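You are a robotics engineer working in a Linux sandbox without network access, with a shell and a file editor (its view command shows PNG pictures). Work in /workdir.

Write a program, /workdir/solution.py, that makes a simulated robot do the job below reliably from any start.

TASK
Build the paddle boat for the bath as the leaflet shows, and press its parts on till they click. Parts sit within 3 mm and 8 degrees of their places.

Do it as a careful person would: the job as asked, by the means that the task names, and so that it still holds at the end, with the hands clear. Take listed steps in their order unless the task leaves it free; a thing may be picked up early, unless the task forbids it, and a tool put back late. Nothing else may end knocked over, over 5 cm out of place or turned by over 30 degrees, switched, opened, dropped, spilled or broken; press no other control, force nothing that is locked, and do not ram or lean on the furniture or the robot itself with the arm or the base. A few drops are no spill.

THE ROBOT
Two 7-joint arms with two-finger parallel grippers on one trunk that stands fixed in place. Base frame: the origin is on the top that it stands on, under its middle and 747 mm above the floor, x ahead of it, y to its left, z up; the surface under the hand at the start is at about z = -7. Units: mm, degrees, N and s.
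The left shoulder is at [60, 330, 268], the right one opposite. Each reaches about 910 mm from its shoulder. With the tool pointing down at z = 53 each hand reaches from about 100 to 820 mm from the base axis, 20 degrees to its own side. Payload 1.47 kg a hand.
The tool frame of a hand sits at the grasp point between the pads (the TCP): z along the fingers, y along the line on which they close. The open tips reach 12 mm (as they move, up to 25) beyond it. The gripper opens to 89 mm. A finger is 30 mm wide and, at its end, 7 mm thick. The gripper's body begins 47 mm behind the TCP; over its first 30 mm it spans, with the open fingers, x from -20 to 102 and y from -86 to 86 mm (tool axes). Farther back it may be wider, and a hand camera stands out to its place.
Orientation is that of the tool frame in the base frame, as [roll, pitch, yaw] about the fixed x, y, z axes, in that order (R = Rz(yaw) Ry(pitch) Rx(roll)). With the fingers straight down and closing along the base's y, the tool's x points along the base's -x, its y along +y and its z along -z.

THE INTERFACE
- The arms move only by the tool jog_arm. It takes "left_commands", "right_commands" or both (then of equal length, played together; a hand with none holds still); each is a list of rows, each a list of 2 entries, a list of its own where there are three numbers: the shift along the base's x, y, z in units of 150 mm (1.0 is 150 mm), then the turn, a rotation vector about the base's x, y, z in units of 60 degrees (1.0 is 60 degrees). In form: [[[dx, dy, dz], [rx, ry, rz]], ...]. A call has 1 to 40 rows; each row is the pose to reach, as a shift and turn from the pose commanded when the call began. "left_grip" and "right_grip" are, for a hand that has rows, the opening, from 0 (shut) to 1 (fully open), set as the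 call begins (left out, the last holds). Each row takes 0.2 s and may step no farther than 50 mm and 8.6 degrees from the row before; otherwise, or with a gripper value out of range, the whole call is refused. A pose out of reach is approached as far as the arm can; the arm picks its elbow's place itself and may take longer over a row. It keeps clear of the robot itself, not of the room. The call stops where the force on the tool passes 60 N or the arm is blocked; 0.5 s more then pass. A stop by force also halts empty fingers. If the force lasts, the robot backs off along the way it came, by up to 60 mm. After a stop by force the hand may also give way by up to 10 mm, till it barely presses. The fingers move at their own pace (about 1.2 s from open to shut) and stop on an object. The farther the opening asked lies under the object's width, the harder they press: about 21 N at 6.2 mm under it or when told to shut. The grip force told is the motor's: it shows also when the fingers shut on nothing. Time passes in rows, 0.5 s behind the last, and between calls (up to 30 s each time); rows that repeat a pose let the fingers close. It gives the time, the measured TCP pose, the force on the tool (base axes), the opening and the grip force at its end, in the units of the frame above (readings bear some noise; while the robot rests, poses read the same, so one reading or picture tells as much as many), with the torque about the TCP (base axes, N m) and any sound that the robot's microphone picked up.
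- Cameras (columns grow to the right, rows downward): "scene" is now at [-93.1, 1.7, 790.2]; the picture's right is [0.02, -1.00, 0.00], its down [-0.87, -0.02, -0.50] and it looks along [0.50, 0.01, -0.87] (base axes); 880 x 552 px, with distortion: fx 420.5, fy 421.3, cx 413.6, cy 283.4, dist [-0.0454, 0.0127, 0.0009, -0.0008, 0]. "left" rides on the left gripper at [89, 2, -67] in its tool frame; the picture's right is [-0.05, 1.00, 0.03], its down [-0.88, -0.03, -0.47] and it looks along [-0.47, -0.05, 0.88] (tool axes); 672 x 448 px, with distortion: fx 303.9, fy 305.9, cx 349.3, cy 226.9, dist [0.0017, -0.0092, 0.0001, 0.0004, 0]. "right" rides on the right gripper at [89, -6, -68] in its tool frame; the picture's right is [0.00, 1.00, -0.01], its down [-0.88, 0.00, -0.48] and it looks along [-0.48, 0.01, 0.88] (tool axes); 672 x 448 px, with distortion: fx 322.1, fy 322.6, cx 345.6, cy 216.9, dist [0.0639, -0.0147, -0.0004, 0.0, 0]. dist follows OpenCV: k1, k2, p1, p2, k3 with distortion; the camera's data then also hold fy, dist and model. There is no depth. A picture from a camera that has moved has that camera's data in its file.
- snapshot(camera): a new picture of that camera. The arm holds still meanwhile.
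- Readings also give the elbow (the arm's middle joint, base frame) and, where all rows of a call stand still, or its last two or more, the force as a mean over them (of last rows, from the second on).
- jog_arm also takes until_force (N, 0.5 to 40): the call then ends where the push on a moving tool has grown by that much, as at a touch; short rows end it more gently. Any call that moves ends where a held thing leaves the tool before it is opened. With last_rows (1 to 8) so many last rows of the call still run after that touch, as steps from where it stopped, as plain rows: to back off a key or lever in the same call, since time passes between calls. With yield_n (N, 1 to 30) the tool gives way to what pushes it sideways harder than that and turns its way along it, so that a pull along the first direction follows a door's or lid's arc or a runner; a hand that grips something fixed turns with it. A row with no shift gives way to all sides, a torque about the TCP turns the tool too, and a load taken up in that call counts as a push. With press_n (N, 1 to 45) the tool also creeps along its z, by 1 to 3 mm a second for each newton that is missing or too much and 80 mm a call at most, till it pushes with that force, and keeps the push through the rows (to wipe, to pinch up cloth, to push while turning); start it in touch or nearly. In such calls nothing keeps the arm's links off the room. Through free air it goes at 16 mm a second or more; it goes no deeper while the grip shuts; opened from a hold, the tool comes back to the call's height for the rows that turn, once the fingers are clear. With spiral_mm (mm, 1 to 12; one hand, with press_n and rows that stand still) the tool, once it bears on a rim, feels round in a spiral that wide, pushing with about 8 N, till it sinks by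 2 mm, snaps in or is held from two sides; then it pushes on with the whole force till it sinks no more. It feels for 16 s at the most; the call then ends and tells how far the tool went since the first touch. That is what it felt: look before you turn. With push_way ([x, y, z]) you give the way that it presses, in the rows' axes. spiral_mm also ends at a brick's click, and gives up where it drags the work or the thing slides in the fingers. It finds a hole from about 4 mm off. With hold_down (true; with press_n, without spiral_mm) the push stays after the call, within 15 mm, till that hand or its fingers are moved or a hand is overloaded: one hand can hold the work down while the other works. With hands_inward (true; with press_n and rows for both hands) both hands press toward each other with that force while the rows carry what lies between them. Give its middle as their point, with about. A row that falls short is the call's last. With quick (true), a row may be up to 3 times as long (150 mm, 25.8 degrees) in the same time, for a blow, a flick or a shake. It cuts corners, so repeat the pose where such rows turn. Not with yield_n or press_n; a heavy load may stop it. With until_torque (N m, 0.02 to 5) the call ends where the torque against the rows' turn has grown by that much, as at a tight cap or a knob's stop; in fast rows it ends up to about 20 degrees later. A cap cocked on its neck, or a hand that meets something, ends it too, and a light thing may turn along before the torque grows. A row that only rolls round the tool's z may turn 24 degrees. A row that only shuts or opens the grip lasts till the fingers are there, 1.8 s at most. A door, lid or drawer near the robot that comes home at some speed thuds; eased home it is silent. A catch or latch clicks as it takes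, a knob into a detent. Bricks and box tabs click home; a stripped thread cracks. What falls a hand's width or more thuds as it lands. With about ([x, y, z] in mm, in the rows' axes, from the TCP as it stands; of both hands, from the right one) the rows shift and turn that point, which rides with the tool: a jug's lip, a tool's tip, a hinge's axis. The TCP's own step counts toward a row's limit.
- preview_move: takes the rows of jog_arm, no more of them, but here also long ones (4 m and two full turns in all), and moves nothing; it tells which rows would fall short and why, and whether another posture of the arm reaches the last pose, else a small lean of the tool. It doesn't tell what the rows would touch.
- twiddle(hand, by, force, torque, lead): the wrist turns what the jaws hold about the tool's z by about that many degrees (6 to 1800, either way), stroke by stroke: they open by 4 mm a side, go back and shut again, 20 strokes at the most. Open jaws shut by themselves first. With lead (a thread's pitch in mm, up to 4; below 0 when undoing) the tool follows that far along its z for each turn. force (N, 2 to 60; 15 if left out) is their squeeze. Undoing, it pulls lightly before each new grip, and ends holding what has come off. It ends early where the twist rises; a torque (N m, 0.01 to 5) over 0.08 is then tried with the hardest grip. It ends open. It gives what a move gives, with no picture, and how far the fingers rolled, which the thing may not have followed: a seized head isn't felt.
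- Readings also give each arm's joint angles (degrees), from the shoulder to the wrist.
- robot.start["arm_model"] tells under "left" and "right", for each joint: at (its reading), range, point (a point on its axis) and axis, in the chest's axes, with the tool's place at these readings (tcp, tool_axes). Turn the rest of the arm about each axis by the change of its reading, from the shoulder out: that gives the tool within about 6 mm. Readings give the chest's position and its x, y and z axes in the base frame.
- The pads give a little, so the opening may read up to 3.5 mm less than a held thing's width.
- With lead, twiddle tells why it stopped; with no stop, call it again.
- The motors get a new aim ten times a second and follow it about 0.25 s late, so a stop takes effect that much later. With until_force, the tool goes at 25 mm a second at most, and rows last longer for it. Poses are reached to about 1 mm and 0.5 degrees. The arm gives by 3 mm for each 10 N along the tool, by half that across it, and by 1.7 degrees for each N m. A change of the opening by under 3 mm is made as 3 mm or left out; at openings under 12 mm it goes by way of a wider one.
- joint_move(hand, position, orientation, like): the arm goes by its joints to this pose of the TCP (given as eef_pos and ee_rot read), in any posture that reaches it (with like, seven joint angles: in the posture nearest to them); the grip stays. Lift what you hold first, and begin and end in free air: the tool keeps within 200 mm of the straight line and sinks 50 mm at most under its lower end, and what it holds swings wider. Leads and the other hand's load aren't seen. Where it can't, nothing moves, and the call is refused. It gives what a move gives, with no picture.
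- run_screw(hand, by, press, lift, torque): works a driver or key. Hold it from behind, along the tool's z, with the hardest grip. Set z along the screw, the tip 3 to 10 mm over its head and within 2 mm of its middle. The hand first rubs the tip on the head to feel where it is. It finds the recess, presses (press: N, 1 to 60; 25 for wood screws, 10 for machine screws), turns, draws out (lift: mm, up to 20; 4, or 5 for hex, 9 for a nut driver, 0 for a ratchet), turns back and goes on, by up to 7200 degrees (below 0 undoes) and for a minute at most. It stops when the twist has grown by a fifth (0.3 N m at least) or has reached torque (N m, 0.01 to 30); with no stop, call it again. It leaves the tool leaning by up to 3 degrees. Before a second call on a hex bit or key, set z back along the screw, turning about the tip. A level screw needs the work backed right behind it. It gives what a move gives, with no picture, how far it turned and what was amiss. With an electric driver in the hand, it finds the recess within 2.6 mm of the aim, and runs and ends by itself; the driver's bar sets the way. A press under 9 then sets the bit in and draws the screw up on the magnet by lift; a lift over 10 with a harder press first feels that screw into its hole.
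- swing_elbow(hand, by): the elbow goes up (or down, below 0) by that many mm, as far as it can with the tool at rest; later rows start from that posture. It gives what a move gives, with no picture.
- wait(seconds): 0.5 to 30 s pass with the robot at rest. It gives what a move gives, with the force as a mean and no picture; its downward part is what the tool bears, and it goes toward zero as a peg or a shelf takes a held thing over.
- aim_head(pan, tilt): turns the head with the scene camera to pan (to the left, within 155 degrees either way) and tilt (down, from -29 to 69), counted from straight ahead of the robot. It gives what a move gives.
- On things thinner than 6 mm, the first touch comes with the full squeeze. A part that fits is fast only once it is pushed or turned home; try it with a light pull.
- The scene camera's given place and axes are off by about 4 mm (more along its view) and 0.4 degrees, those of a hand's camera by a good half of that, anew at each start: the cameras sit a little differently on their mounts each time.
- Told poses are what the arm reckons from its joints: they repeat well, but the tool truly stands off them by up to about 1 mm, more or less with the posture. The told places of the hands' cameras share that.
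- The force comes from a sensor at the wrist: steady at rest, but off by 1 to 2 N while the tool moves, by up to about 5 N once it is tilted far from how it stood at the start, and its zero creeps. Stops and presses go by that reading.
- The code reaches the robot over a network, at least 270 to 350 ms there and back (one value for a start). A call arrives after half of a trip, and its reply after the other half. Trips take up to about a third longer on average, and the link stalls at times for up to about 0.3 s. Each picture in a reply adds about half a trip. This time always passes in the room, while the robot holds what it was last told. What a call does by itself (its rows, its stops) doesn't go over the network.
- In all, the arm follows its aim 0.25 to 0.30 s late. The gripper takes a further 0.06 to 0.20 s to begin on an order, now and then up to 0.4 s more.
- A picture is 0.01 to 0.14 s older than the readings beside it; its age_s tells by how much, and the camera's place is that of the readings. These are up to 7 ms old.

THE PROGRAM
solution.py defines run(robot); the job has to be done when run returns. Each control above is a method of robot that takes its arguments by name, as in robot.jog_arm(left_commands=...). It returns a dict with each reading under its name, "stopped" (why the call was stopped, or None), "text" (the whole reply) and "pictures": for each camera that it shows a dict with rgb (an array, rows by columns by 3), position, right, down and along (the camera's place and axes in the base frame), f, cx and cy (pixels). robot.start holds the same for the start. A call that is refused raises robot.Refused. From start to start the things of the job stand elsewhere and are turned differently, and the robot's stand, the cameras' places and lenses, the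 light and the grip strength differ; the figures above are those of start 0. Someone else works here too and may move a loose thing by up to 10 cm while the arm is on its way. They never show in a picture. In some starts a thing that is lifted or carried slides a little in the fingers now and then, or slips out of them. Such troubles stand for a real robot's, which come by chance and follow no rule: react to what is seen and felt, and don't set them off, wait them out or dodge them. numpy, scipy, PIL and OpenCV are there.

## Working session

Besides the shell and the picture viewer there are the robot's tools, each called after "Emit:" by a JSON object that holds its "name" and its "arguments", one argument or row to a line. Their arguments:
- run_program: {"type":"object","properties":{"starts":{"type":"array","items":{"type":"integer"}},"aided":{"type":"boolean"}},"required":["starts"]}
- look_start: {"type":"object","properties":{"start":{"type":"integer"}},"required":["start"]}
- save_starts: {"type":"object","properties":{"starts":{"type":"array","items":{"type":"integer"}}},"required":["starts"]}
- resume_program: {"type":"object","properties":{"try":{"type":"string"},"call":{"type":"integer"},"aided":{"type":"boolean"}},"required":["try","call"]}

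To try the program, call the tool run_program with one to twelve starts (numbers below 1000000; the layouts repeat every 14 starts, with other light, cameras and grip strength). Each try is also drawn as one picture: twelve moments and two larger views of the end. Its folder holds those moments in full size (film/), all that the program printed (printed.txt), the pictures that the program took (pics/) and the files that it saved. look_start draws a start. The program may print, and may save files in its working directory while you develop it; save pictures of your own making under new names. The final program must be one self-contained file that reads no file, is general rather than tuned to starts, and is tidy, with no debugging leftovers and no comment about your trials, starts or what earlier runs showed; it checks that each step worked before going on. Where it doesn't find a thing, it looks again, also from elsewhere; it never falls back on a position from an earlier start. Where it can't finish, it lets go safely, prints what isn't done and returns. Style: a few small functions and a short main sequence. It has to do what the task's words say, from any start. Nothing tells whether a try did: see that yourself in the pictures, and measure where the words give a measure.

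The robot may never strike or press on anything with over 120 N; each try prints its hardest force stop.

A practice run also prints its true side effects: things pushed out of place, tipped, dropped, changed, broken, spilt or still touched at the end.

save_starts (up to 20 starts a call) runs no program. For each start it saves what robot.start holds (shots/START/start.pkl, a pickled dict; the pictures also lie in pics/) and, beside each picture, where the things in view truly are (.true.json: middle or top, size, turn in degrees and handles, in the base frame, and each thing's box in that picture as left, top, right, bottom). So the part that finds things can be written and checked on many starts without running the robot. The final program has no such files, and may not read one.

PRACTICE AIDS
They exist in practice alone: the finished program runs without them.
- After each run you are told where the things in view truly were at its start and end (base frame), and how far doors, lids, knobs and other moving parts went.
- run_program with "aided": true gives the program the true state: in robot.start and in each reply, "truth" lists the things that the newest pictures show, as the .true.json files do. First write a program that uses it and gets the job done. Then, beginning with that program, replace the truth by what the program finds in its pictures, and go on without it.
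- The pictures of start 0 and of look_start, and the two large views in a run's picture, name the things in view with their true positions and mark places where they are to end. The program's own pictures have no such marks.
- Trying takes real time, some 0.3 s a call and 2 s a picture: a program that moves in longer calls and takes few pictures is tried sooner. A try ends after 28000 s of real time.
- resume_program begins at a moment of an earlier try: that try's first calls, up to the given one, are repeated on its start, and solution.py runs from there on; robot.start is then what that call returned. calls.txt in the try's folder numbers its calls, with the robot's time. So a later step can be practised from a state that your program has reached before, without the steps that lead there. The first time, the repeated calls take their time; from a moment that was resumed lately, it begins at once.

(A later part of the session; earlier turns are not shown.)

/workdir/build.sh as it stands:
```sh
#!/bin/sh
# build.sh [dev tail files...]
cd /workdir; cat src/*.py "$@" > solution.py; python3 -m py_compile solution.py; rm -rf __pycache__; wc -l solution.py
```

```bash
cd /workdir && cat src/l_skills.py
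```

```text
# ---------------------------------------------------------------- keeping track

ALL_HEIGHTS = (14, 36, 62, 94, 126)


def locate_boat(bench):
    """Measures the boat's pose anew, level or else askew, after a wider look if it has gone."""
    for distance in (330, 400, 470, 470):
        at = levelled(bench.hull.at)
        at[2, 3] = bench.ground(at[:3, 3], 20)
        bench.move_boat(at)
        views = look_round(bench, bench.hull.middle, 230, 2)
        if fit_boat(bench, views) or fit_boat(bench, views, (6, 6, 10, 10, 6, 4, 0)):
            return
        with suppress(Failed):
            bench.move_boat(find_boat(bench, views + look_round(bench, bench.hull.middle, distance, 2), 0))
    raise Failed("the boat is not to be found")


def locate(bench, part):
    """Looks at a loose part and its neighbours, after a mishap from all round, and searches for any that have gone."""
    part.tumbled |= bench.restless > 0
    for attempt in range(6):
        enough = 0.47 - attempt * (0.02 + bench.restless / 1000)
        if part.at is None:
            find_parts(bench, sweep(bench, 240 + 25 * attempt), enough, ALL_HEIGHTS)
            continue
        place, known = part.middle, len(bench.placed())
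        views = look_round(bench, place, 200, 5 if part.tumbled or part.name == "duck" and lean(part.at) < 10 else 2)
        for other in bench.loose():
            if norm((other.middle - place)[:2]) < 110:
                settle(bench, views, other, len(views), enough - 0.05)
                other.tumbled |= other.at is None
        seen = part.at is not None
        if len(bench.placed()) < known:
            find_parts(bench, views + look_round(bench, place, 330, 2), enough, ALL_HEIGHTS)
        if seen:
            return
    raise Failed(f"the {part.name} is not to be found")


def follow_held(bench, hand, view):
    """Notes where a view shows the held part, which may have slid along the fingers."""
    part, at, along = hand.held, view.tool @ inverse(hand.grasp), view.tool[:3, 2]
    view.cover(view.fingers)
    fits = [fit([view], part.shape, pose(slide * along) @ at, (1, 0.3, 1, 0, 0, 2 * (part.kind.turn == 360), 0),
                bench.things(), (9, 6, 4, 2, 2), pose(at[:3, 3] - view.tool[:3, 3]) @ view.tool, focus=np.zeros(3))
            for slide in (-3, 0, 3, 6, 9)]
    now, share = max(fits, key=lambda pair: pair[1] - 0.02 * apart(at, pair[0])[0])
    if share < 0.27 - bench.restless / 200:
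        raise Failed(f"the {part.name} has turned in the fingers")
    sight = apply(now, part.shape.middle) - view.eye
    misjudged_depth = sight / (sight @ along) * np.clip(between(at, now)[0] @ along / 2, -0.8, 0.8)
    hand.grasp = inverse(pose(-misjudged_depth) @ now) @ view.tool


def take_aim(bench, hand, needed):
    """Notes where a new picture shows the held part and the boat; tells whether the boat showed clearly."""
    part, view = hand.held, hand.picture()
    follow_held(bench, hand, view)
    view.cover([*view.robot, apply(view.tool @ inverse(hand.grasp), part.shape.corners)])
    return fit_boat(bench, [view], focus=part.step.place, needed=needed)


def check_seated(bench, part, views):
    """Looks whether a part sits in its place, and from other sides too if some views leave a doubt."""
    match = refine(views, part.shape, part.at, bench.things([part]), (1, 1, 1, 0, 0, 0, 0))
    if match.share < 0.4 or apart(match.at, part.at)[0] > 3:
        if len(views) > 1:
            raise Failed(f"the {part.name} isn't in its place")
        check_seated(bench, part, look_round(bench, part.middle, 200, 3))


# ---------------------------------------------------------------- handling

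def lower(hand, tool, slack=3.5):
    """A guarded move down to a tool pose."""
    hand.glide(tool, step=5, until_force=6)
    if apart(hand.tool, tool)[0] > slack:
        raise Failed("something is in the way")


def come_down(hand, tool, slack=3.5):
    for each in (hand.arm.drawn_back(tool), tool):
        lower(hand, each, slack)


def check_grip(hand, width):
    if abs(hand.width - width) > min(4, 0.7 * width):
        raise Failed("the fingers don't hold the part")


def lift(hand):
    hand.glide(hand.arm.drawn_back(hand.tool))
    hand.jog(UP * HOVER)


def let_go(hand, opening):
    """Opens the fingers, notes where the part was left, and draws the hand up."""
    if hand.held:
        hand.held.at, hand.held = hand.tool @ inverse(hand.grasp), None
    hand.jog(opening=opening)
    lift(hand)
    hand.jog(opening=FULL_OPENING)


def grip_part(bench, part, plan):
    """Goes over a part, makes sure that it is still there, and shuts the fingers on it."""
    if plan.cost == np.inf:
        raise Failed(f"no way to take the {part.name}")
    hand, grip = plan.hand, inverse(part.at) @ plan.pick.tool
    park(bench, hand.other)
    travel(bench, hand, plan.pick.above)
    match = refine([hand.picture()], part.shape, part.at, bench.things([part]), (1, 1, 0, 0, 0, 0, 0))
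    if match.share < 0.3 - bench.restless / 200:
        raise Failed(f"the {part.name} has moved")
    try:
        hand.jog(opening=plan.pick.opening)
        come_down(hand, match.at @ grip)
        hand.jog(opening=0)
        check_grip(hand, plan.width)
    except Failed:
        let_go(hand, plan.pick.opening)
        raise
    slip, twist = between(np.eye(4), inverse(match.at @ grip) @ hand.tool)
    hand.held, hand.grasp, part.at = part, grip @ pose(slip * [1, 0, 1], twist * [0, 1, 0]), None


def put_back(bench, part, plan):
    """Returns a held part to where it was taken or, if it has slipped out, notes it on the ground below."""
    hand = plan.hand
    hand.jog(UP * np.clip(plan.place.tool[2, 3] + HOVER - hand.tool[2, 3], 0, HOVER))
    if hand.width > 5:
        with suppress(Failed):
            park(bench, hand.other)
            travel(bench, hand, plan.pick.above)
            come_down(hand, plan.pick.tool)
        hand.jog(UP * (plan.pick.tool[2, 3] - hand.tool[2, 3]), step=5, until_force=4)
    let_go(hand, plan.pick.opening)
    part.at = resting(part.shape, part.at, [*part.middle[:2], bench.ground(part.middle)])


@contextmanager
def holding(bench, part, plan):
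    """Takes a part over its goal; puts it back if something fails while it is held."""
    grip_part(bench, part, plan)
    try:
        lift(plan.hand)
        check_grip(plan.hand, plan.width)
        travel(bench, plan.hand, plan.place.above)
        check_grip(plan.hand, plan.width)
        yield plan.hand
    finally:
        if plan.hand.held:
            put_back(bench, part, plan)


def carry(bench, part, plan):
    """Takes a part to another place on the board."""
    with holding(bench, part, plan) as hand:
        with suppress(Failed):
            follow_held(bench, hand, hand.picture())
        come_down(hand, pose(UP * -0.5) @ plan.goal @ hand.grasp, slack=10)
        let_go(hand, plan.place.opening)


def hand_over(bench, flag):
    """Stands the flag up with both hands, as its pennant is in the way of one; tells whether they could reach."""
    cost, giving, taking = least(plan_handover(bench, hand, flag) for hand in bench.hands)
    if cost > 200:
        return False
    taker = taking.hand
    with holding(bench, flag, giving) as giver:
        follow_held(bench, giver, giver.picture())
        travel(bench, taker, taking.pick.above)
        taker.jog(opening=taking.pick.opening)
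        try:
            lower(taker, giver.tool @ inverse(giving.goal @ giver.grasp) @ taking.pick.tool)
            taker.jog(opening=0)
            check_grip(taker, taking.width)
            giver.jog(opening=giving.pick.opening)
            giver.held, flag.at = None, taking.goal
            giver.jog(giver.tool[:3, 2] * -HOVER)
            giver.jog(opening=FULL_OPENING)
            park(bench, giver)
            travel(bench, taker, taking.place.above)
            check_grip(taker, taking.width)
            come_down(taker, pose(UP * -0.5) @ taking.place.tool, slack=10)
        finally:
            let_go(taker, taking.place.opening)
    return True


def press(hand, most):
    """Pushes down harder and harder, against the arm's drift, till a click or a force; gives the way back."""
    start, rest, total = hand.tool, hand.force, np.zeros((2, 3))
    while not hand.clicked and (push := hand.force - rest)[2] < most and (depth := -total[0, 2]) < 50:
        stride = min(2 + 0.6 * depth, 7, (most + 3 - push[2]) * (depth + 1) / max(push[2], 1))
        shift, turn = between(hand.tool, start)
        move = (total + [shift + 0.15 * push, turn]) * (depth + stride) / max(depth, 2) - total
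        move[0, 2] = -stride
        total += move
        if hand.jog(*move):
            return 0 * total
        if not hand.clicked and hand.tool[2, 3] < start[2, 3] - 9:
            raise Failed("the push finds no hold")
    return between(pose(start[:3, 3] + total[0], total[1]) @ pose(-start[:3, 3]) @ start, hand.tool)


def slide_on(bench, hand, goal):
    """Aims the held part at a pose in its seat, and feels for the place at which it slides on."""
    def over(height):
        return pose(UP * height) @ bench.seat(hand.held) @ goal @ hand.grasp

    def down():
        return hand.clicked or hand.tool[2, 3] < over(min(0.55 * step.travel, 4.5))[2, 3]

    def astray():
        return take_aim(bench, hand, 0.25) and norm((over(0) - hand.tool)[:2, 3]) > 3.5

    step, hand.clicked = hand.held.step, False
    for nudge in np.r_[[(0, 0)], (1.3 + bench.restless / 20) * circle(np.add([0, 180, 90, 270], 9 * bench.restless))]:
        lower(hand, over(step.travel + 10))
        take_aim(bench, hand, 0.4 if nudge.any() else 0.3)
        aside = pose(hand.tool[:3, :2] @ nudge * [1, 1, 0])
        hand.glide(aside @ over(step.travel + 3), step=5)
        hand.glide(aside @ over(0), step=1.5, until_force=4)
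        for feeling in ({}, {"spiral_mm": 3}):
            if not (down() or step.drop):
                hand.jog(press_n=8, push_way=[0, 0, -1], **feeling)
        if down() and (hand.clicked or step.drop or not astray()):
            if abs(twist := between(hand.tool, over(0))[1][2]) > 2.5 and not hand.clicked:
                hand.glide(hand.tool @ inverse(hand.grasp) @ yawed(twist) @ hand.grasp)
            return
        hand.jog(UP * (over(step.travel + 12)[2, 3] - hand.tool[2, 3]))
    raise Failed(f"the {step.name} doesn't slide on")


def plan_touch(bench, hand, other_posture, point):
    """The cost, the tool pose and the posture above it for holding shut fingertips just over a point of the boat."""
    ways = grid([-2.5, 0, 2.5], [-2.5, 0, 2.5], [fingertip(0) + 4], range(0, 360, 30))
    tools = np.array([bench.hull.at @ pose(point + way[:3]) @ yawed(way[3]) @ DOWN for way in ways])
    stops = visits(Space(bench, hand, other_posture), tools, 0, (0, 0))
    costs = stops.cost + 3 * norm(ways[:, :2], axis=1) + 0.1 * norm((stops.above - hand.posture) * JOINT_SWEEP, axis=1)
    return costs.min(), hand, tools[costs.argmin()], stops.above[costs.argmin()]


@contextmanager
def pressing(bench, hands, point, force):
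    """Pushes the shut fingers of one of some hands down on a point of the boat, till a click or a force."""
    cost, hand, tool, above = least(
        plan_touch(bench, hand, PARKED if hand.other in hands else hand.other.posture, point) for hand in hands)
    if cost == np.inf:
        raise Failed("no way to press on the boat")
    if hand.other in hands:
        park(bench, hand.other)
    hand.jog(opening=0)
    travel(bench, hand, above)
    hand.clicked, way_back = False, ()
    try:
        lower(hand, tool)
        hand.jog(UP * -8, step=1.5, until_force=3)
        way_back = press(hand, force)
        yield hand
    finally:
        hand.jog(*way_back)
        hand.jog(UP * HOVER)
        hand.jog(opening=FULL_OPENING)


def press_home(bench, part):
    """Presses on the top of a part that stands on its seat till it clicks."""
    top = part.shape.dust[norm(part.shape.dust[:, :2], axis=1) < 2, 2].max()
    point = np.multiply(part.step.place, bench.scale) + UP * top
    for force in (50, 55):
        with pressing(bench, fitters(bench, part, bench.hull.at), point, force) as hand:
            pass
        if hand.clicked:
            return
    raise Failed(f"the {part.name} doesn't click")


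def fit_on(bench, part, plan):
    """Takes a part to its seat and presses it home if it has a catch; for a clip, with the bow held down."""
    goal = inverse(bench.seat(part)) @ plan.goal
    with holding(bench, part, plan) as hand:
        take_aim(bench, hand, 0.4)
        with pressing(bench, [hand.other], FOREDECK * bench.scale, 15) if part.name == "clip" else nullcontext():
            unloaded = hand.force[2]
            slide_on(bench, hand, goal)
            if not part.step.drop:
                hand.jog(*press(hand, 9))
                hand.jog(UP * ARM_GIVE * np.clip(hand.force[2] - unloaded - 1, 0, 8))
            let_go(hand, plan.place.opening)
            views = [hand.picture()]
            fit_boat(bench, views, focus=part.step.place)
            part.at = bench.seat(part) @ pose(UP * -part.step.drop) @ goal
            if part.step.drop:
                check_seated(bench, part, views)
            elif not hand.clicked:
                press_home(bench, part)
    part.mounted = True


# ---------------------------------------------------------------- the job

def place_hull(bench):
    """Clears a site that suits both hands and puts the hull there."""
    for part in bench.parts:
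        if part.at is None:
            with suppress(Failed):
                locate(bench, part)
    site = choose_site(bench)
    for part in bench.loose():
        if part.at is None or crowding(bench, part, site) > 0:
            locate(bench, part)
            carry(bench, part, plan_staging(bench, part, site))
    carry(bench, bench.hull, best_plan(bench, bench.hull, [site]))
    measure_hull(bench, look_round(bench, bench.hull.middle, 215, 3))


def feel_level(bench):
    """Corrects the height of the hull and the board by a touch on the deck."""
    with pressing(bench, bench.hands, FOREDECK * bench.scale, 3) as hand:
        rise = hand.tool[2, 3] - fingertip(0) + PAD_GIVE - apply(bench.hull.at, FOREDECK * bench.scale)[2]
    if abs(rise) > 4:
        raise Failed("the deck isn't where it was seen")
    bench.board, bench.hull.at = pose(UP * rise) @ bench.board, pose(UP * rise) @ bench.hull.at


def wheel_slide(bench):
    """Looks how far the fitted wheel has slid along its axle."""
    wheel, views = bench.wheel, look_round(bench, bench.wheel.middle, 200, 2)
    fit_boat(bench, views, focus=wheel.step.place, needed=0.4)
    axle = bench.seat(wheel) @ pose(wheel.shape.middle)
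    match = best_match(refine(views, wheel.shape, axle @ pose((0, slide, 0), (0, spin, 0)) @ pose(-wheel.shape.middle),
                              bench.things([wheel]), (1, 3, 1, 0, 15, 0, 0), frame=axle)
                       for slide, spin in grid([-5, -2.5, 0, 2.5, 5], [-20, 0, 20]))
    if match.share < 0.35:
        raise Failed("the wheel isn't in its place")
    wheel.at = match.at
    return (inverse(axle) @ wheel.at)[1, 3]


def centre_wheel(bench):
    """Draws the wheel back to the middle between its bearings if it has slid aside."""
    for _ in range(4):
        if abs(slide := wheel_slide(bench)) < 2.2:
            return
        plan = best_plan(bench, bench.wheel, [bench.wheel.at @ pose((0, -slide, 0))])
        grip_part(bench, bench.wheel, plan)
        plan.hand.glide(plan.goal @ plan.hand.grasp, step=1.5, until_force=6)
        let_go(plan.hand, plan.place.opening)
    raise Failed("the wheel doesn't stay in the middle")


def mount(bench, part):
    """Stands a part up within reach, if need be, and fits it."""
    if part.name == "clip":
        centre_wheel(bench)
    for moves in range(7):
        locate(bench, part)
        if part.name == "flag" and abs(part.at[2, 1]) > 0.8 and hand_over(bench, part):
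            continue
        aslant = moves > 1
        plan = plan_fitting(bench, part, 25 if aslant else 6) if aslant or lean(part.at) < 50 else NO_PLAN
        if plan.cost > 30:
            staging = plan_staging(bench, part, bench.hull.at, 85 + 150 * moves)
            if plan.cost >= staging.cost + 25 + 50 * moves:
                carry(bench, part, staging)
                continue
        return fit_on(bench, part, plan)
    raise Failed(f"the {part.name} can't be brought within reach")


def persist(bench, step, *arguments):
    """Tries a step several times, each time after a new look at the boat and in a somewhat other way."""
    for bench.restless in (0, 5, 10, 15, 20, 25, 8, 16, 24):
        try:
            if bench.restless and step is not survey:
                locate_boat(bench)
            return step(bench, *arguments)
        except (Failed, ArithmeticError, ValueError) as failure:
            reason = str(failure)
    raise Failed(reason)


def run(robot):
    bench = Bench(robot)
    try:
        for step in (survey, place_hull, feel_level):
            persist(bench, step)
        for part in bench.parts[1:]:
            persist(bench, mount, part)
        persist(bench, centre_wheel)
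    except Failed as failure:
        print(f"Stopped: {failure}. Not fitted:", ", ".join(p.name for p in bench.parts[1:] if not p.mounted))
    for hand in bench.hands:
        with suppress(Failed):
            park(bench, hand)
```

```bash
cd /workdir && ./build.sh dev/recorder.py dev/trace.py dev/tail_all.py && cat dev/recorder.py dev/trace.py dev/tail_all.py; nproc; free -g; df -h /workdir | tail -1; du -sh runs
```

```text
2129 solution.py


import pickle, time


class Recorder:
    def __init__(self, robot):
        self._r, self.start, self.Refused, self.log, self.spent = robot, robot.start, robot.Refused, [], {}

    def __getattr__(self, name):
        def call(**k):
            t0 = time.time()
            try:
                reply = getattr(self._r, name)(**k)
            except self._r.Refused as e:
                self.log.append((name, k, str(e)))
                raise
            self.log.append((name, k, {**self.strip(reply), 'wall': time.time() - t0}))
            return reply
        return call

    def strip(self, reply):
        r = dict(reply)
        r['pictures'] = {c: {k: v for k, v in p.items() if k != 'rgb'} for c, p in reply.get('pictures', {}).items()}
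        return r

    def save(self):
        pickle.dump((self.strip(self.start), self.log), open('log.pkl', 'wb'))


import sys, traceback
np.set_printoptions(suppress=True, precision=1, linewidth=200)
TRACE = open('trace.txt', 'w'); REC = []
NAMES={'boat hull':'hull','ballast block':'ballast','paddle wheel':'wheel','life ring':'ring','boat cabin':'cabin','axle clip':'clip','deck vent':'vent','wheelhouse':'wheelhouse','smokestack':'stack','wheelhouse roof':'roof','smokestack crown':'crown','duck captain':'duck','boat mast':'mast','boat flag':'flag'}
def note(*a):
    print(len(REC[0].log), *a, file=TRACE, flush=True)
def after(name, tell):
    f = globals()[name]
    def g(*a, **k):
        r = f(*a, **k); tell(r, *a, **k); return r
    globals()[name] = g
def before(name, tell):
    f = globals()[name]
    def g(*a, **k):
        tell(*a, **k); return f(*a, **k)
    globals()[name] = g
def off(name, shape, at):
    T = next((r.get('truth', []) for n, a, r in REC[0].log[::-1] if n == 'snapshot'), [])
    c = apply(at, shape.middle * [name != 'duck', 1, 1]); ts = [t for t in T if NAMES.get(t['name']) == name and 'centre' in t]
    if not ts: return ''
    t = min(ts, key=lambda t: norm(c - t['centre'])); return f"err {c - t['centre']} lean {lean(at):.0f}/{t.get('tilt')}"
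def told_refine(r, views, shape, at, *a, **k):
    who = sys._getframe(2).f_code.co_name
    if who in ('grip_part', 'fit_boat', 'settle', 'check_seated'):
        name = next((p.name for p in BENCH[0].parts if p.shape is shape), 'hull'); shape = BENCH[0].hull.shape if name == 'hull' else shape
        d, t = between(at, r.at @ np.diag([1 / norm(r.at[:3, 0])] * 3 + [1]))
        if who != 'settle' or r.share < 0.55 or norm(d) > 1.5: note('  ', who, name, f'{r.share:.2f}', d, t, off(name, shape, r.at))
after('refine', told_refine)
def told_fit(r, views, shape, at, *a, **k):
    who = sys._getframe(3).f_code.co_name
    if 0:
        name = next((p.name for p in BENCH[0].parts if p.shape is shape), '?'); m = pose(shape.middle); d, t = between(at @ m, r[0] @ m); T = views[0].tool[:3, :3]
        note('  ', who, name, f'{r[1]:.2f}', d @ T, t @ T, off(name, shape, at))
after('fit', told_fit)
_fh = follow_held
def follow_held(b, h, v):
    global fit
    at, S, f = v.tool @ inverse(h.grasp), [], fit
    def fit(*a, **k):
        r = f(*a, **k); S.append(round(r[1] * 100)); return r
    try: _fh(b, h, v)
    finally:
        fit = f; now = v.tool @ inverse(h.grasp); d, t = between(at, now)
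        note('  ', 'follow_held', h.held.name, f'{max(S) / 100:.2f}', d @ v.tool[:3, :3], t @ v.tool[:3, :3], off(h.held.name, h.held.shape, now))
def told_take(b, p, plan):
    if plan.hand: note('TAKE', p.name, plan.hand.name, f'cost {plan.cost:.0f} ({plan.pick.cost:.0f},{plan.place.cost:.0f}) lean {lean(-plan.pick.tool):.0f}/{lean(-plan.place.tool):.0f} w {plan.width:.1f}', p.middle, f'L{lean(p.at):.0f} ->', plan.goal[:3, 3], f'L{lean(plan.goal):.0f}', 't', plan.hand.readings['t'])
before('grip_part', told_take)
before('check_grip', lambda h, w: abs(h.width - w) > 1.5 and note('   width', h.width))
def told_aim(r, b, h, n):
    f = sys._getframe(2)
    if f.f_code.co_name == 'slide_on': note('   aim', f.f_locals['over'](0)[:3, 3], r)
    if f.f_code.co_name == 'astray': note('   astray', (f.f_locals['over'](0) - h.tool)[:3, 3], r)
after('take_aim', told_aim)
_fb = fit_boat
def fit_boat(b, *a, **k):
    global fit
    at, S, f = b.hull.at, [], fit
    def fit(*a, **k):
        r = f(*a, **k); S.append(round(r[1] * 100)); return r
    try: return _fb(b, *a, **k)
    finally:
        fit = f; note('   fit_boat', f'{max(S) / 100:.2f}', S, *between(at, b.hull.at), off('hull', b.hull.shape, b.hull.at))
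after('wheel_slide', lambda r, b: note('   WHEEL', round(r, 1), off('wheel', b.wheel.shape, b.wheel.at)))
after('search', lambda r, b, v, p, l: (r.share < SURE or len(l) > 1) and note('   search', p.name, len(v), f'{r.share:.2f}', r.at is not None and off(p.name, p.shape, r.at)))
before('hand_over', lambda b, p: note('   HANDOVER'))
_jog = Hand.jog
def jog(s, shift=(0, 0, 0), turn=(0, 0, 0), **k):
    r = _jog(s, shift, turn, **k); who = [f.name for f in traceback.extract_stack()[-4:]]
    heard = REC[0].log[-1][2].get('heard')
    if 'press_n' in k: note('SPIRAL' if 'spiral_mm' in k else '     PUSH', s.tool[:3, 3], s.force, REC[0].log[-1][2]['t'] - REC[0].log[-2][2]['t'], heard or '', repr(REC[0].log[-1][2]['text'].split('t: ')[0][:400]))
    elif r or heard or 'press' in who or ('slide_on' in who and 'until_force' in k): note('     jog', s.name[0], np.array(shift), np.array(turn), '->', s.tool[:3, 3], 'F', s.force, s.width, heard or '', (r or '')[:40])
    return r
Hand.jog = jog
BENCH = []; FAILS = []; LIMIT = [99]
_init = Bench.__init__
def init(s, robot):
    _init(s, robot); BENCH[:] = [s]
Bench.__init__ = init
def fail_init(s, text):
    note('FAILED', text, [f.name for f in traceback.extract_stack()[-5:-1] if f.name != 'g']); Exception.__init__(s, text)
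    if 'no place' not in text: FAILS.append(text); print(len(REC[0].log), text[:80])
Failed.__init__ = fail_init
STATES = {}
def checkpoint(b, tag):
    note('CHECKPOINT', tag)
    STATES[len(REC[0].log)] = copy.deepcopy((b.scale, b.board, b.leaflet, [(p.at, p.mounted) for p in b.parts], [(h.told_mount, h.mount, h.tint) for h in b.hands]))
    pickle.dump(STATES, open('states.pkl', 'wb')); REC[0].save()
    if len(FAILS) >= LIMIT[0]: raise Enough()
class Enough(BaseException): pass
before('mount', lambda b, p: checkpoint(b, p.name))
before('press_home', lambda b, p: note('   HOME'))
after('feel_level', lambda r, b: note('   level', off('hull', b.hull.shape, b.hull.at)))
before('place_hull', lambda b: checkpoint(b, 'hull'))

def restore(robot, run, call):
    start, log = pickle.load(open(f'/workdir/runs/{run}/log.pkl', 'rb')); first = dict(start)
    for c, p in start['pictures'].items(): p['rgb'] = np.zeros((448, 672, 3), np.uint8)
    robot.start = first; b = Bench(robot)
    for n, a, r in log[:call]:
        if n != 'snapshot' and not isinstance(r, str): b.hands[0].readings.update(r)
    robot.log[:] = log[:call]; pickle.dump((run, call), open('resumed.pkl', 'wb'))
    s, b.board, b.leaflet, parts, hands = pickle.load(open(f'/workdir/runs/{run}/states.pkl', 'rb'))[call]
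    b.move_boat(parts[0][0] @ np.diag([s] * 3 + [1]))
    for p, (a, m) in zip(b.parts, parts): p.at, p.mounted = a, m
    for h, v in zip(b.hands, hands): h.told_mount, h.mount, h.tint = v
    return b
def traced(body, limit=99):
    def go(robot):
        robot = Recorder(robot); REC[:] = [robot]; LIMIT[0] = limit; t0 = time.time()
        try:
            body(robot)
        except Enough:
            print('enough')
        finally:
            robot.save(); print('wall', round(time.time() - t0), 'cpu', round(time.process_time()), 'MB', __import__('resource').getrusage(0).ru_maxrss // 1024)
    return go
run = traced(run, 12)
2
               total        used        free      shared  buff/cache   available
Mem:               3           0           3           0           0           3
Swap:              0           0           0
/dev/vda        252G  7.4G   74G  10% /
5.6G	runs
```

Emit:
{"name": "run_program", "arguments": {
  "starts": [126,71,72,73,74,75,76,77,66,81],
  "aided": true
}}

```text
start 126: the program ran to its end; ended at 3110 s after 1250 calls; force stops 0; side effects: none; picture: runs/037_start126/film.png
truly, at the start (base frame, mm): boat hull middle [538.0, 41.0, 24.0], turned 6.0 degrees; ballast block middle [341.0, 202.0, 16.0], turned -59.0 degrees; paddle wheel middle [914.0, 156.0, 22.0], turned 23.0 degrees; life ring middle [348.0, 84.0, 6.0], turned 77.0 degrees; boat cabin middle [440.0, -142.0, 14.0], turned -138.0 degrees; axle clip middle [682.0, 171.0, 8.0], turned 159.0 degrees; axle clip middle [727.0, -9.0, 8.0], turned 28.0 degrees; deck vent middle [827.0, -97.0, 4.0], turned 105.0 degrees; deck vent middle [694.0, 100.0, 11.0], turned 111.0 degrees; wheelhouse middle [87.0, 63.0, 10.0], turned -175.0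 degrees; smokestack middle [184.0, 64.0, 12.0], turned -68.0 degrees; wheelhouse roof middle [304.0, -184.0, 1.0], turned -11.0 degrees; smokestack crown middle [288.0, 107.0, 8.0], turned -180.0 degrees; duck captain middle [699.0, 227.0, 12.0], turned -111.0 degrees; boat mast middle [760.0, 237.0, 8.0], turned -167.0 degrees; boat flag middle [614.0, 135.0, 8.0], turned -110.0 degrees
truly, at the end (base frame, mm): boat hull middle [526.0, 21.0, 24.0], turned 116.0 degrees; paddle wheel middle [578.0, -85.0, 36.0], turned -64.0 degrees; life ring middle [536.0, 2.0, 78.0], turned -79.0 degrees; boat cabin middle [526.0, 21.0, 59.0], turned 116.0 degrees; axle clip middle [609.0, -70.0, 50.0], turned -64.0 degrees; axle clip middle [546.0, -101.0, 50.0], turned 117.0 degrees; deck vent middle [575.0, -27.0, 56.0], turned 156.0 degrees; deck vent middle [533.0, -47.0, 56.0], turned -68.0 degrees; wheelhouse middle [515.0, 41.0, 88.0], turned -64.0 degrees; smokestack middle [535.0, 1.0, 96.0], turned -109.0 degrees; wheelhouse roof middle [515.0, 41.0, 107.0], turned -63.0 degrees; smokestack crown middle [536.0, 1.0, 122.0], turned 175.0 degrees; duck captain middle [495.0, 83.0, 61.0], turned 116.0 degrees; boat mast middle [478.0, 118.0, 80.0], turned -134.0 degrees; boat flag middle [483.0, 108.0, 124.0], turned 116.0 degrees; boat leaflet middle [482.0, 377.0, 116.0], turned 10.0 degrees
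272 the stack is not to be found
500 it found no way there; nothing moved
1021 the fingers don't hold the part
wall 6081 cpu 896 MB 517

start 71: the simulator could not run this start; take another

start 72: the simulator could not run this start; take another

start 73: the simulator could not run this start; take another

start 74: the program did not end by itself; ended at 122 s after 65 calls; force stops 0; side effects: none; picture: runs/037_start74/film.png
truly, at the start (base frame, mm): boat hull middle [468.0, 46.0, 23.0], turned 16.0 degrees; ballast block middle [328.0, -59.0, 15.0], turned 34.0 degrees; paddle wheel middle [670.0, 40.0, 28.0], turned -15.0 degrees; life ring middle [117.0, 160.0, 5.0], turned 43.0 degrees; boat cabin middle [220.0, 93.0, 20.0], turned 77.0 degrees; axle clip middle [680.0, 250.0, 7.0], turned -140.0 degrees; axle clip middle [525.0, 252.0, 7.0], turned -133.0 degrees; deck vent middle [406.0, 129.0, 10.0], turned -36.0 degrees; deck vent middle [623.0, 251.0, 10.0], turned 16.0 degrees; wheelhouse middle [70.0, -131.0, 9.0], turned -160.0 degrees; smokestack middle [158.0, 12.0, 11.0], turned -172.0 degrees; wheelhouse roof middle [336.0, 192.0, 6.0], turned 1.0 degrees; smokestack crown middle [329.0, 102.0, 7.0], turned 31.0 degrees; duck captain middle [722.0, 248.0, 11.0], turned -7.0 degrees; boat mast middle [610.0, 161.0, 8.0], turned -120.0 degrees; boat flag middle [379.0, 262.0, 7.0], turned 4.0 degrees
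truly, at the end (base frame, mm): boat hull middle [468.0, 46.0, 23.0], turned 16.0 degrees; ballast block middle [328.0, -59.0, 15.0], turned 34.0 degrees; paddle wheel middle [670.0, 40.0, 28.0], turned -15.0 degrees; life ring middle [117.0, 160.0, 5.0], turned 43.0 degrees; boat cabin middle [220.0, 93.0, 20.0], turned 77.0 degrees; axle clip middle [680.0, 250.0, 7.0], turned -140.0 degrees; axle clip middle [525.0, 252.0, 7.0], turned -133.0 degrees; deck vent middle [406.0, 129.0, 10.0], turned -36.0 degrees; deck vent middle [623.0, 251.0, 10.0], turned 16.0 degrees; wheelhouse middle [70.0, -131.0, 9.0], turned -160.0 degrees; smokestack middle [158.0, 12.0, 11.0], turned -172.0 degrees; wheelhouse roof middle [336.0, 192.0, 6.0], turned 1.0 degrees; smokestack crown middle [329.0, 102.0, 7.0], turned 31.0 degrees; duck captain middle [722.0, 248.0, 11.0], turned -7.0 degrees; boat mast middle [610.0, 161.0, 8.0], turned -120.0 degrees; boat flag middle [379.0, 262.0, 7.0], turned 4.0 degrees

start 75: the simulator could not run this start; take another

start 76: the program did not end by itself; ended at 114 s after 61 calls; force stops 0; side effects: none; picture: runs/037_start76/film.png
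truly, at the start (base frame, mm): boat hull middle [536.0, -153.0, 26.0], turned -9.0 degrees; ballast block middle [297.0, -147.0, 18.0], turned 113.0 degrees; paddle wheel middle [663.0, -104.0, 30.0], turned -115.0 degrees; life ring middle [433.0, 27.0, 9.0], turned 49.0 degrees; boat cabin middle [400.0, -282.0, 16.0], turned -59.0 degrees; axle clip middle [769.0, -117.0, 10.0], turned 59.0 degrees; axle clip middle [862.0, -69.0, 10.0], turned -76.0 degrees; deck vent middle [513.0, -68.0, 13.0], turned -103.0 degrees; deck vent middle [820.0, -81.0, 13.0], turned 21.0 degrees; wheelhouse middle [178.0, -240.0, 12.0], turned 23.0 degrees; smokestack middle [118.0, -136.0, 8.0], turned 33.0 degrees; wheelhouse roof middle [189.0, -6.0, 6.0], turned 121.0 degrees; smokestack crown middle [382.0, -31.0, 10.0], turned -1.0 degrees; duck captain middle [609.0, -1.0, 14.0], turned -77.0 degrees; boat mast middle [556.0, -226.0, 11.0], turned 142.0 degrees; boat flag middle [745.0, -207.0, 11.0], turned 178.0 degrees
truly, at the end (base frame, mm): boat hull middle [536.0, -153.0, 26.0], turned -9.0 degrees; ballast block middle [297.0, -147.0, 18.0], turned 113.0 degrees; paddle wheel middle [663.0, -104.0, 30.0], turned -115.0 degrees; life ring middle [433.0, 27.0, 9.0], turned 49.0 degrees; boat cabin middle [400.0, -282.0, 16.0], turned -59.0 degrees; axle clip middle [769.0, -117.0, 10.0], turned 59.0 degrees; axle clip middle [862.0, -69.0, 10.0], turned -76.0 degrees; deck vent middle [513.0, -68.0, 13.0], turned -103.0 degrees; deck vent middle [820.0, -81.0, 13.0], turned 21.0 degrees; wheelhouse middle [178.0, -240.0, 12.0], turned 23.0 degrees; smokestack middle [118.0, -136.0, 8.0], turned 33.0 degrees; wheelhouse roof middle [189.0, -6.0, 6.0], turned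 121.0 degrees; smokestack crown middle [382.0, -31.0, 10.0], turned -1.0 degrees; duck captain middle [609.0, -1.0, 14.0], turned -77.0 degrees; boat mast middle [556.0, -226.0, 11.0], turned 142.0 degrees; boat flag middle [745.0, -207.0, 11.0], turned 178.0 degrees

start 77: the simulator could not run this start; take another

start 66: the program ran to its end; ended at 2431 s after 978 calls; force stops 0; side effects: none; picture: runs/037_start66/film.png
truly, at the start (base frame, mm): boat hull middle [262.0, 379.0, 27.0], turned 43.0 degrees; ballast block middle [232.0, 552.0, 13.0], turned -124.0 degrees; paddle wheel middle [209.0, 176.0, 28.0], turned 87.0 degrees; life ring middle [506.0, 573.0, 10.0], turned 81.0 degrees; boat cabin middle [471.0, 429.0, 24.0], turned -89.0 degrees; axle clip middle [514.0, 73.0, 12.0], turned -131.0 degrees; axle clip middle [227.0, 86.0, 12.0], turned -128.0 degrees; deck vent middle [394.0, -74.0, 8.0], turned -83.0 degrees; deck vent middle [428.0, -20.0, 8.0], turned -71.0 degrees; smokestack middle [537.0, 677.0, 9.0], turned 48.0 degrees; wheelhouse roof middle [298.0, 606.0, 11.0], turned -143.0 degrees; smokestack crown middle [531.0, 456.0, 12.0], turned -16.0 degrees; duck captain middle [347.0, 168.0, 16.0], turned -166.0 degrees; boat mast middle [397.0, 112.0, 12.0], turned 28.0 degrees; boat flag middle [414.0, 181.0, 12.0], turned 6.0 degrees; folded pajama top middle [560.0, -319.0, 29.0], turned -8.0 degrees
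truly, at the end (base frame, mm): boat hull middle [350.0, 104.0, 27.0], turned 74.0 degrees; paddle wheel middle [319.0, -2.0, 38.0], turned 74.0 degrees; life ring middle [344.0, 85.0, 78.0], turned -117.0 degrees; boat cabin middle [350.0, 104.0, 60.0], turned 74.0 degrees; axle clip middle [351.0, -12.0, 51.0], turned 74.0 degrees; axle clip middle [287.0, 7.0, 51.0], turned -106.0 degrees; deck vent middle [354.0, 40.0, 57.0], turned 145.0 degrees; deck vent middle [312.0, 52.0, 57.0], turned -90.0 degrees; wheelhouse middle [356.0, 125.0, 88.0], turned -106.0 degrees; smokestack middle [344.0, 84.0, 95.0], turned -78.0 degrees; wheelhouse roof middle [356.0, 125.0, 105.0], turned 73.0 degrees; smokestack crown middle [344.0, 84.0, 119.0], turned 141.0 degrees; duck captain middle [368.0, 167.0, 62.0], turned 74.0 degrees; boat mast middle [378.0, 202.0, 80.0], turned 48.0 degrees; boat flag middle [375.0, 192.0, 121.0], turned 74.0 degrees; bath boat board middle [411.0, 327.0, 1.0], turned -99.0 degrees
75 the fingers don't hold the part
514 it found no way there; nothing moved
788 it found no way there; nothing moved
898 it found no way there; nothing moved
wall 5262 cpu 697 MB 483

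start 81: the simulator could not run this start; take another
```

```bash
cd /workdir; ls -la runs | tail -15; for r in 037_start74 037_start76; do echo == $r; ls -la --time-style=full-iso runs/$r; cat runs/$r/printed.txt; tail -5 runs/$r/calls.txt; cat runs/$r/trace.txt | tail; done; dmesg 2>/dev/null | tail; free -m; ps aux --sort=-rss | head
```

```text
drwxr-xr-x   4 agent agent 4096 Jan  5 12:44 033_start67
drwxr-xr-x   4 agent agent 4096 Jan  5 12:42 033_start68
drwxr-xr-x   4 agent agent 4096 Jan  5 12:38 033_start83
drwxr-xr-x   4 agent agent 4096 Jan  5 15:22 035_start68
drwxr-xr-x   4 agent agent 4096 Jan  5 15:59 036_start63
drwxr-xr-x   4 agent agent 4096 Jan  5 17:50 037_start126
drwxr-xr-x   4 agent agent 4096 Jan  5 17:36 037_start66
drwxr-xr-x   4 agent agent 4096 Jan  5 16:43 037_start71
drwxr-xr-x   4 agent agent 4096 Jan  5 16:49 037_start72
drwxr-xr-x   4 agent agent 4096 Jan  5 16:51 037_start73
drwxr-xr-x   4 agent agent 4096 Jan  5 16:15 037_start74
drwxr-xr-x   4 agent agent 4096 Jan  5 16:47 037_start75
drwxr-xr-x   4 agent agent 4096 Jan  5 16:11 037_start76
drwxr-xr-x   4 agent agent 4096 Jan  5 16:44 037_start77
drwxr-xr-x   4 agent agent 4096 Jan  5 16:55 037_start81
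== 037_start74
total 2008
drwxr-xr-x   4 agent agent    4096 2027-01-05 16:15:57.465085916 +0000 .
drwxr-xr-x 106 agent agent    4096 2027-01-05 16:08:36.369067312 +0000 ..
-rw-r--r--   1 agent agent    1304 1970-01-01 00:00:00.000000000 +0000 calls.txt
drwxr-xr-x   2 agent agent    4096 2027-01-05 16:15:56.945085894 +0000 film
-rw-r--r--   1 agent agent 1917705 1970-01-01 00:00:00.000000000 +0000 film.png
drwxr-xr-x   2 agent agent    4096 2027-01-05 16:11:58.357075831 +0000 pics
-rw-r--r--   1 agent agent       0 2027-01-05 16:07:12.650079044 +0000 printed.txt
-rw-r--r--   1 agent agent  107325 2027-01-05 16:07:12.343268614 +0000 solution.py
-rw-r--r--   1 agent agent      97 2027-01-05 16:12:01.401075960 +0000 trace.txt
61 113.4 s snapshot
62 117.9 s joint_move
63 118.5 s snapshot
64 121.4 s joint_move
65 122.0 s snapshot
65    fit_boat 0.56 [56, 56, 56] [-1.5 -1.  -1.9] [ 0.   0.  -0.5] err [-0.2  0.1 -1.9] lean 0/0
== 037_start76
total 1972
drwxr-xr-x   4 agent agent    4096 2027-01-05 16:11:59.573075883 +0000 .
drwxr-xr-x 106 agent agent    4096 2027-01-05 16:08:36.369067312 +0000 ..
-rw-r--r--   1 agent agent    1221 1970-01-01 00:00:00.000000000 +0000 calls.txt
drwxr-xr-x   2 agent agent    4096 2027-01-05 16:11:58.913075855 +0000 film
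-rw-r--r--   1 agent agent 1887394 1970-01-01 00:00:00.000000000 +0000 film.png
drwxr-xr-x   2 agent agent    4096 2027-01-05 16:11:51.781075554 +0000 pics
-rw-r--r--   1 agent agent       0 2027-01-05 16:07:13.597360351 +0000 printed.txt
-rw-r--r--   1 agent agent  107325 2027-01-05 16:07:13.324037246 +0000 solution.py
-rw-r--r--   1 agent agent       0 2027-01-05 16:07:14.053063840 +0000 trace.txt
57 107.5 s snapshot
58 109.7 s joint_move
59 110.1 s snapshot
60 113.7 s joint_move
61 114.0 s snapshot
               total        used        free      shared  buff/cache   available
Mem:            3984         384        3473          13         366        3600
Swap:              0           0           0
USER       PID %CPU %MEM    VSZ   RSS TTY      STAT START   TIME COMMAND
root         1  0.3  0.3  68596 16036 ?        S<Ll Jan04   5:24 /process_api --firecracker-init --addr 0.0.0.0:2024 --max-ws-buffer-size 32768 --block-local-connections --log-vsock-port 5002 --control-vsock-port 5001 --listen-vsock-port 2024 --tcp-readiness-only --auth-required
agent    22440  0.0  0.1   7112  4196 ?        R    17:50   0:00 ps aux --sort=-rss
agent      451  0.0  0.0   6084  3320 ?        Ss   Jan04   0:01 bash /dev/fd/3
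agent    22421  0.0  0.0   6084  3312 ?        S    17:50   0:00 bash /dev/fd/3
agent    22441  0.0  0.0   7696  3140 ?        S    17:50   0:00 head
agent    22422  0.0  0.0   5824  3016 ?        S    17:50   0:00 bash /dev/fd/3
root         2  0.0  0.0      0     0 ?        S    Jan04   0:00 [kthreadd]
```

```bash
cd /workdir && for r in 037_start71 037_start72 037_start73 037_start75 037_start77 037_start81 037_start66 037_start126; do echo == $r; ls -la --time-style=full-iso runs/$r | tail -n +4 | awk '{print $5,$7,$9}'; cat runs/$r/printed.txt; tail -2 runs/$r/calls.txt 2>/dev/null; tail -3 runs/$r/trace.txt; done; for r in runs/033_* runs/032_*; do ls -la --time-style=full-iso $r/solution.py $r/trace.txt | awk '{printf "%s %s  ", $7, $9}'; tail -1 $r/printed.txt; done
```

```text
== 037_start71
4096 16:43:56.626679859 .link
242231 16:43:09.651785460 log.pkl
4096 16:12:03.561076051 pics
0 16:07:13.850535532 printed.txt
107325 16:07:13.423766357 solution.py
3844 16:43:09.649154759 states.pkl
595 16:43:09.629154758 trace.txt
64    settle duck 0.78 [-0.3 -0.5 -2.2] [-0.  -0.8 -0.4] err [-0.1  0.2 -0.4] lean 98/98
64    settle flag 0.75 [-0.4 -1.  -3. ] [-1.2 -1.1 -0. ] err [-0.1 -0.3 -0.1] lean 90/90
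64 CHECKPOINT hull
== 037_start72
4096 16:50:13.533172638 .link
230956 16:49:50.240150633 log.pkl
4096 16:16:27.017087163 pics
0 16:07:53.881065520 printed.txt
107325 16:07:53.579546999 solution.py
3844 16:49:50.239542623 states.pkl
1432 16:49:50.237171655 trace.txt
62    settle duck 0.49 [ 2.4 -1.1 -1. ] [ -0.   -6.5 -11.6] err [-1.5 -0.3 -0.9] lean 93/100
62    settle duck 0.53 [ 2.8 -0.9 -0.4] [ -1.4 -10.    4.6] err [-1.1 -0.3 -1.1] lean 95/100
62 CHECKPOINT hull
== 037_start73
4096 16:52:25.071723347 .link
233094 16:51:53.189327323 log.pkl
4096 16:16:19.585086849 pics
0 16:07:56.371347635 printed.txt
107325 16:07:56.068735309 solution.py
3844 16:51:53.185176841 states.pkl
404 16:51:53.181176841 trace.txt
62    fit_boat 0.66 [66, 66, 66] [ 0.5 -0.1 -0.2] [ 0.   0.  -0.2] err [0.5 0.5 0.8] lean 0/0
62    settle cabin 0.61 [ 0.4 -0.9  1.2] [-0.3  0.1 -0.2] err [ 0.5 -0.3  1.1] lean 0/0
62 CHECKPOINT hull
== 037_start75
4096 16:47:53.937166750 .link
248162 16:47:10.794027779 log.pkl
4096 16:17:29.921089816 pics
0 16:08:36.620162864 printed.txt
107325 16:08:36.319225958 solution.py
3844 16:47:10.793459018 states.pkl
729 16:47:10.773164929 trace.txt
66    settle flag 0.79 [0.7 0.1 1.9] [ 1.9 -2.4  0.1] err [0.3 0.8 0.1] lean 89/90
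66    search ballast 26 0.55 err [0.3 0.4 0.6] lean 0/0
66 CHECKPOINT hull
== 037_start77
4096 16:45:08.594803955 .link
248866 16:44:38.173859796 log.pkl
4096 16:12:05.085076115 pics
0 16:07:12.125451268 printed.txt
107325 16:07:11.834690900 solution.py
3844 16:44:38.173395176 states.pkl
591 16:44:38.169158493 trace.txt
67    settle flag 0.64 [ 0.8 -0.5  1.3] [-1.8  4.   2.3] err [-1.3 -0.   0.5] lean 95/90
67    search ballast 26 0.47 err [-0.6 -0.2 -1.5] lean 1/0
67 CHECKPOINT hull
== 037_start81
4096 16:55:21.935100930 .link
247193 16:55:18.406911396 log.pkl
4096 16:17:28.389089751 pics
0 16:08:36.674770553 printed.txt
107325 16:08:36.375927099 solution.py
3844 16:55:18.405185497 states.pkl
2787 16:55:18.401185497 trace.txt
65    search ballast 26 0.53 err [ 0.  -0.1 -0.4] lean 1/0
65    search duck 26 0.54 err [0.2 0.3 0.1] lean 99/98
65 CHECKPOINT hull
== 037_start66
20961 00:00:00.000000000 calls.txt
4096 17:36:39.525290146 film
1980851 00:00:00.000000000 film.png
4054585 17:35:36.497287488 log.pkl
20480 17:35:26.221287055 pics
183 17:35:36.525287489 printed.txt
107325 16:07:53.312842148 solution.py
63250 17:30:23.680284074 states.pkl
35480 17:35:28.333287144 trace.txt
75 the fingers don't hold the part
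514 it found no way there; nothing moved
788 it found no way there; nothing moved
898 it found no way there; nothing moved
wall 5262 cpu 697 MB 483
974 2428.4 s joint_move
975 2431.2 s joint_move
968      jog l [-3.4  1.  -7. ] [ 0.1  0.3 -0. ] -> [379.6 203.2 157.1] F [ 1.4  1.6 45.6] 0.0 snap 
975    fit_boat 0.54 [54, 54, 54] [-0.5 -0.6  0. ] [0.  0.  0.3] err [-0.2 -0.5  1.2] lean 0/0
975    WHEEL -1.2 err [ 0.5 -1.6 -0.1] lean 24/22
== 037_start126
27653 00:00:00.000000000 calls.txt
4096 17:50:20.609324778 film
1996368 00:00:00.000000000 film.png
4964283 17:49:17.925322134 log.pkl
20480 17:49:10.425321818 pics
136 17:49:17.941322135 printed.txt
107325 16:07:56.119731405 solution.py
63094 17:46:18.824049806 states.pkl
32916 17:49:12.393321901 trace.txt
272 the stack is not to be found
500 it found no way there; nothing moved
1021 the fingers don't hold the part
wall 6081 cpu 896 MB 517
1248 3107.5 s joint_move
1249 3110.0 s joint_move
1244    fit_boat 0.79 [79, 79, 79] [-0.  -0.2  0. ] [ 0.   0.  -0.3] err [-0.5  0.3  0.7] lean 0/0
1248    fit_boat 0.70 [70, 70, 69] [ 0.5 -0.4  0. ] [ 0.  0. -0.] err [-0.1 -0.1  0.7] lean 0/0
1248    WHEEL -0.6 err [-0.1  0.4 -1.2] lean 20/135
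11:48:22.329982021 runs/033_start58/solution.py  12:41:23.067662260 runs/033_start58/trace.txt  wall 3183 cpu 680 MB 533
11:49:00.813195156 runs/033_start61/solution.py  12:48:26.148560741 runs/033_start61/trace.txt  wall 3569 cpu 792 MB 527
11:49:01.473774259 runs/033_start63/solution.py  13:27:46.224660285 runs/033_start63/trace.txt  wall 5936 cpu 1201 MB 526
11:48:21.569038307 runs/033_start64/solution.py  12:46:54.660556882 runs/033_start64/trace.txt  wall 3516 cpu 748 MB 525
11:49:00.246819871 runs/033_start67/solution.py  12:43:49.576549075 runs/033_start67/trace.txt  wall 3294 cpu 615 MB 529
11:49:01.834826107 runs/033_start68/solution.py  12:42:13.312545015 runs/033_start68/trace.txt  wall 3200 cpu 859 MB 534
11:48:21.797643450 runs/033_start83/solution.py  12:37:56.476534182 runs/033_start83/trace.txt  wall 2979 cpu 472 MB 525
09:32:41.457901900 runs/032_start47/solution.py  10:29:45.532209791 runs/032_start47/trace.txt  wall 3426 cpu 467 MB 507
09:32:43.959072039 runs/032_start53/solution.py  10:21:38.652189255 runs/032_start53/trace.txt  wall 2937 cpu 479 MB 504
09:32:03.018330786 runs/032_start54/solution.py  10:25:59.148200242 runs/032_start54/trace.txt  wall 3240 cpu 489 MB 535
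09:32:03.530096642 runs/032_start57/solution.py  10:13:43.972169234 runs/032_start57/trace.txt  wall 2504 cpu 385 MB 529
09:32:42.663819762 runs/032_start59/solution.py  10:18:48.832182092 runs/032_start59/trace.txt  wall 2768 cpu 433 MB 511
09:32:43.007879598 runs/032_start62/solution.py  10:14:54.172172195 runs/032_start62/trace.txt  wall 2534 cpu 353 MB 501
09:32:01.519001283 runs/032_start69/solution.py  10:17:08.100177844 runs/032_start69/trace.txt  wall 2712 cpu 404 MB 526
09:32:03.299276997 runs/032_start98/solution.py  11:13:48.372321262 runs/032_start98/trace.txt  wall 6122 cpu 2803 MB 535
```

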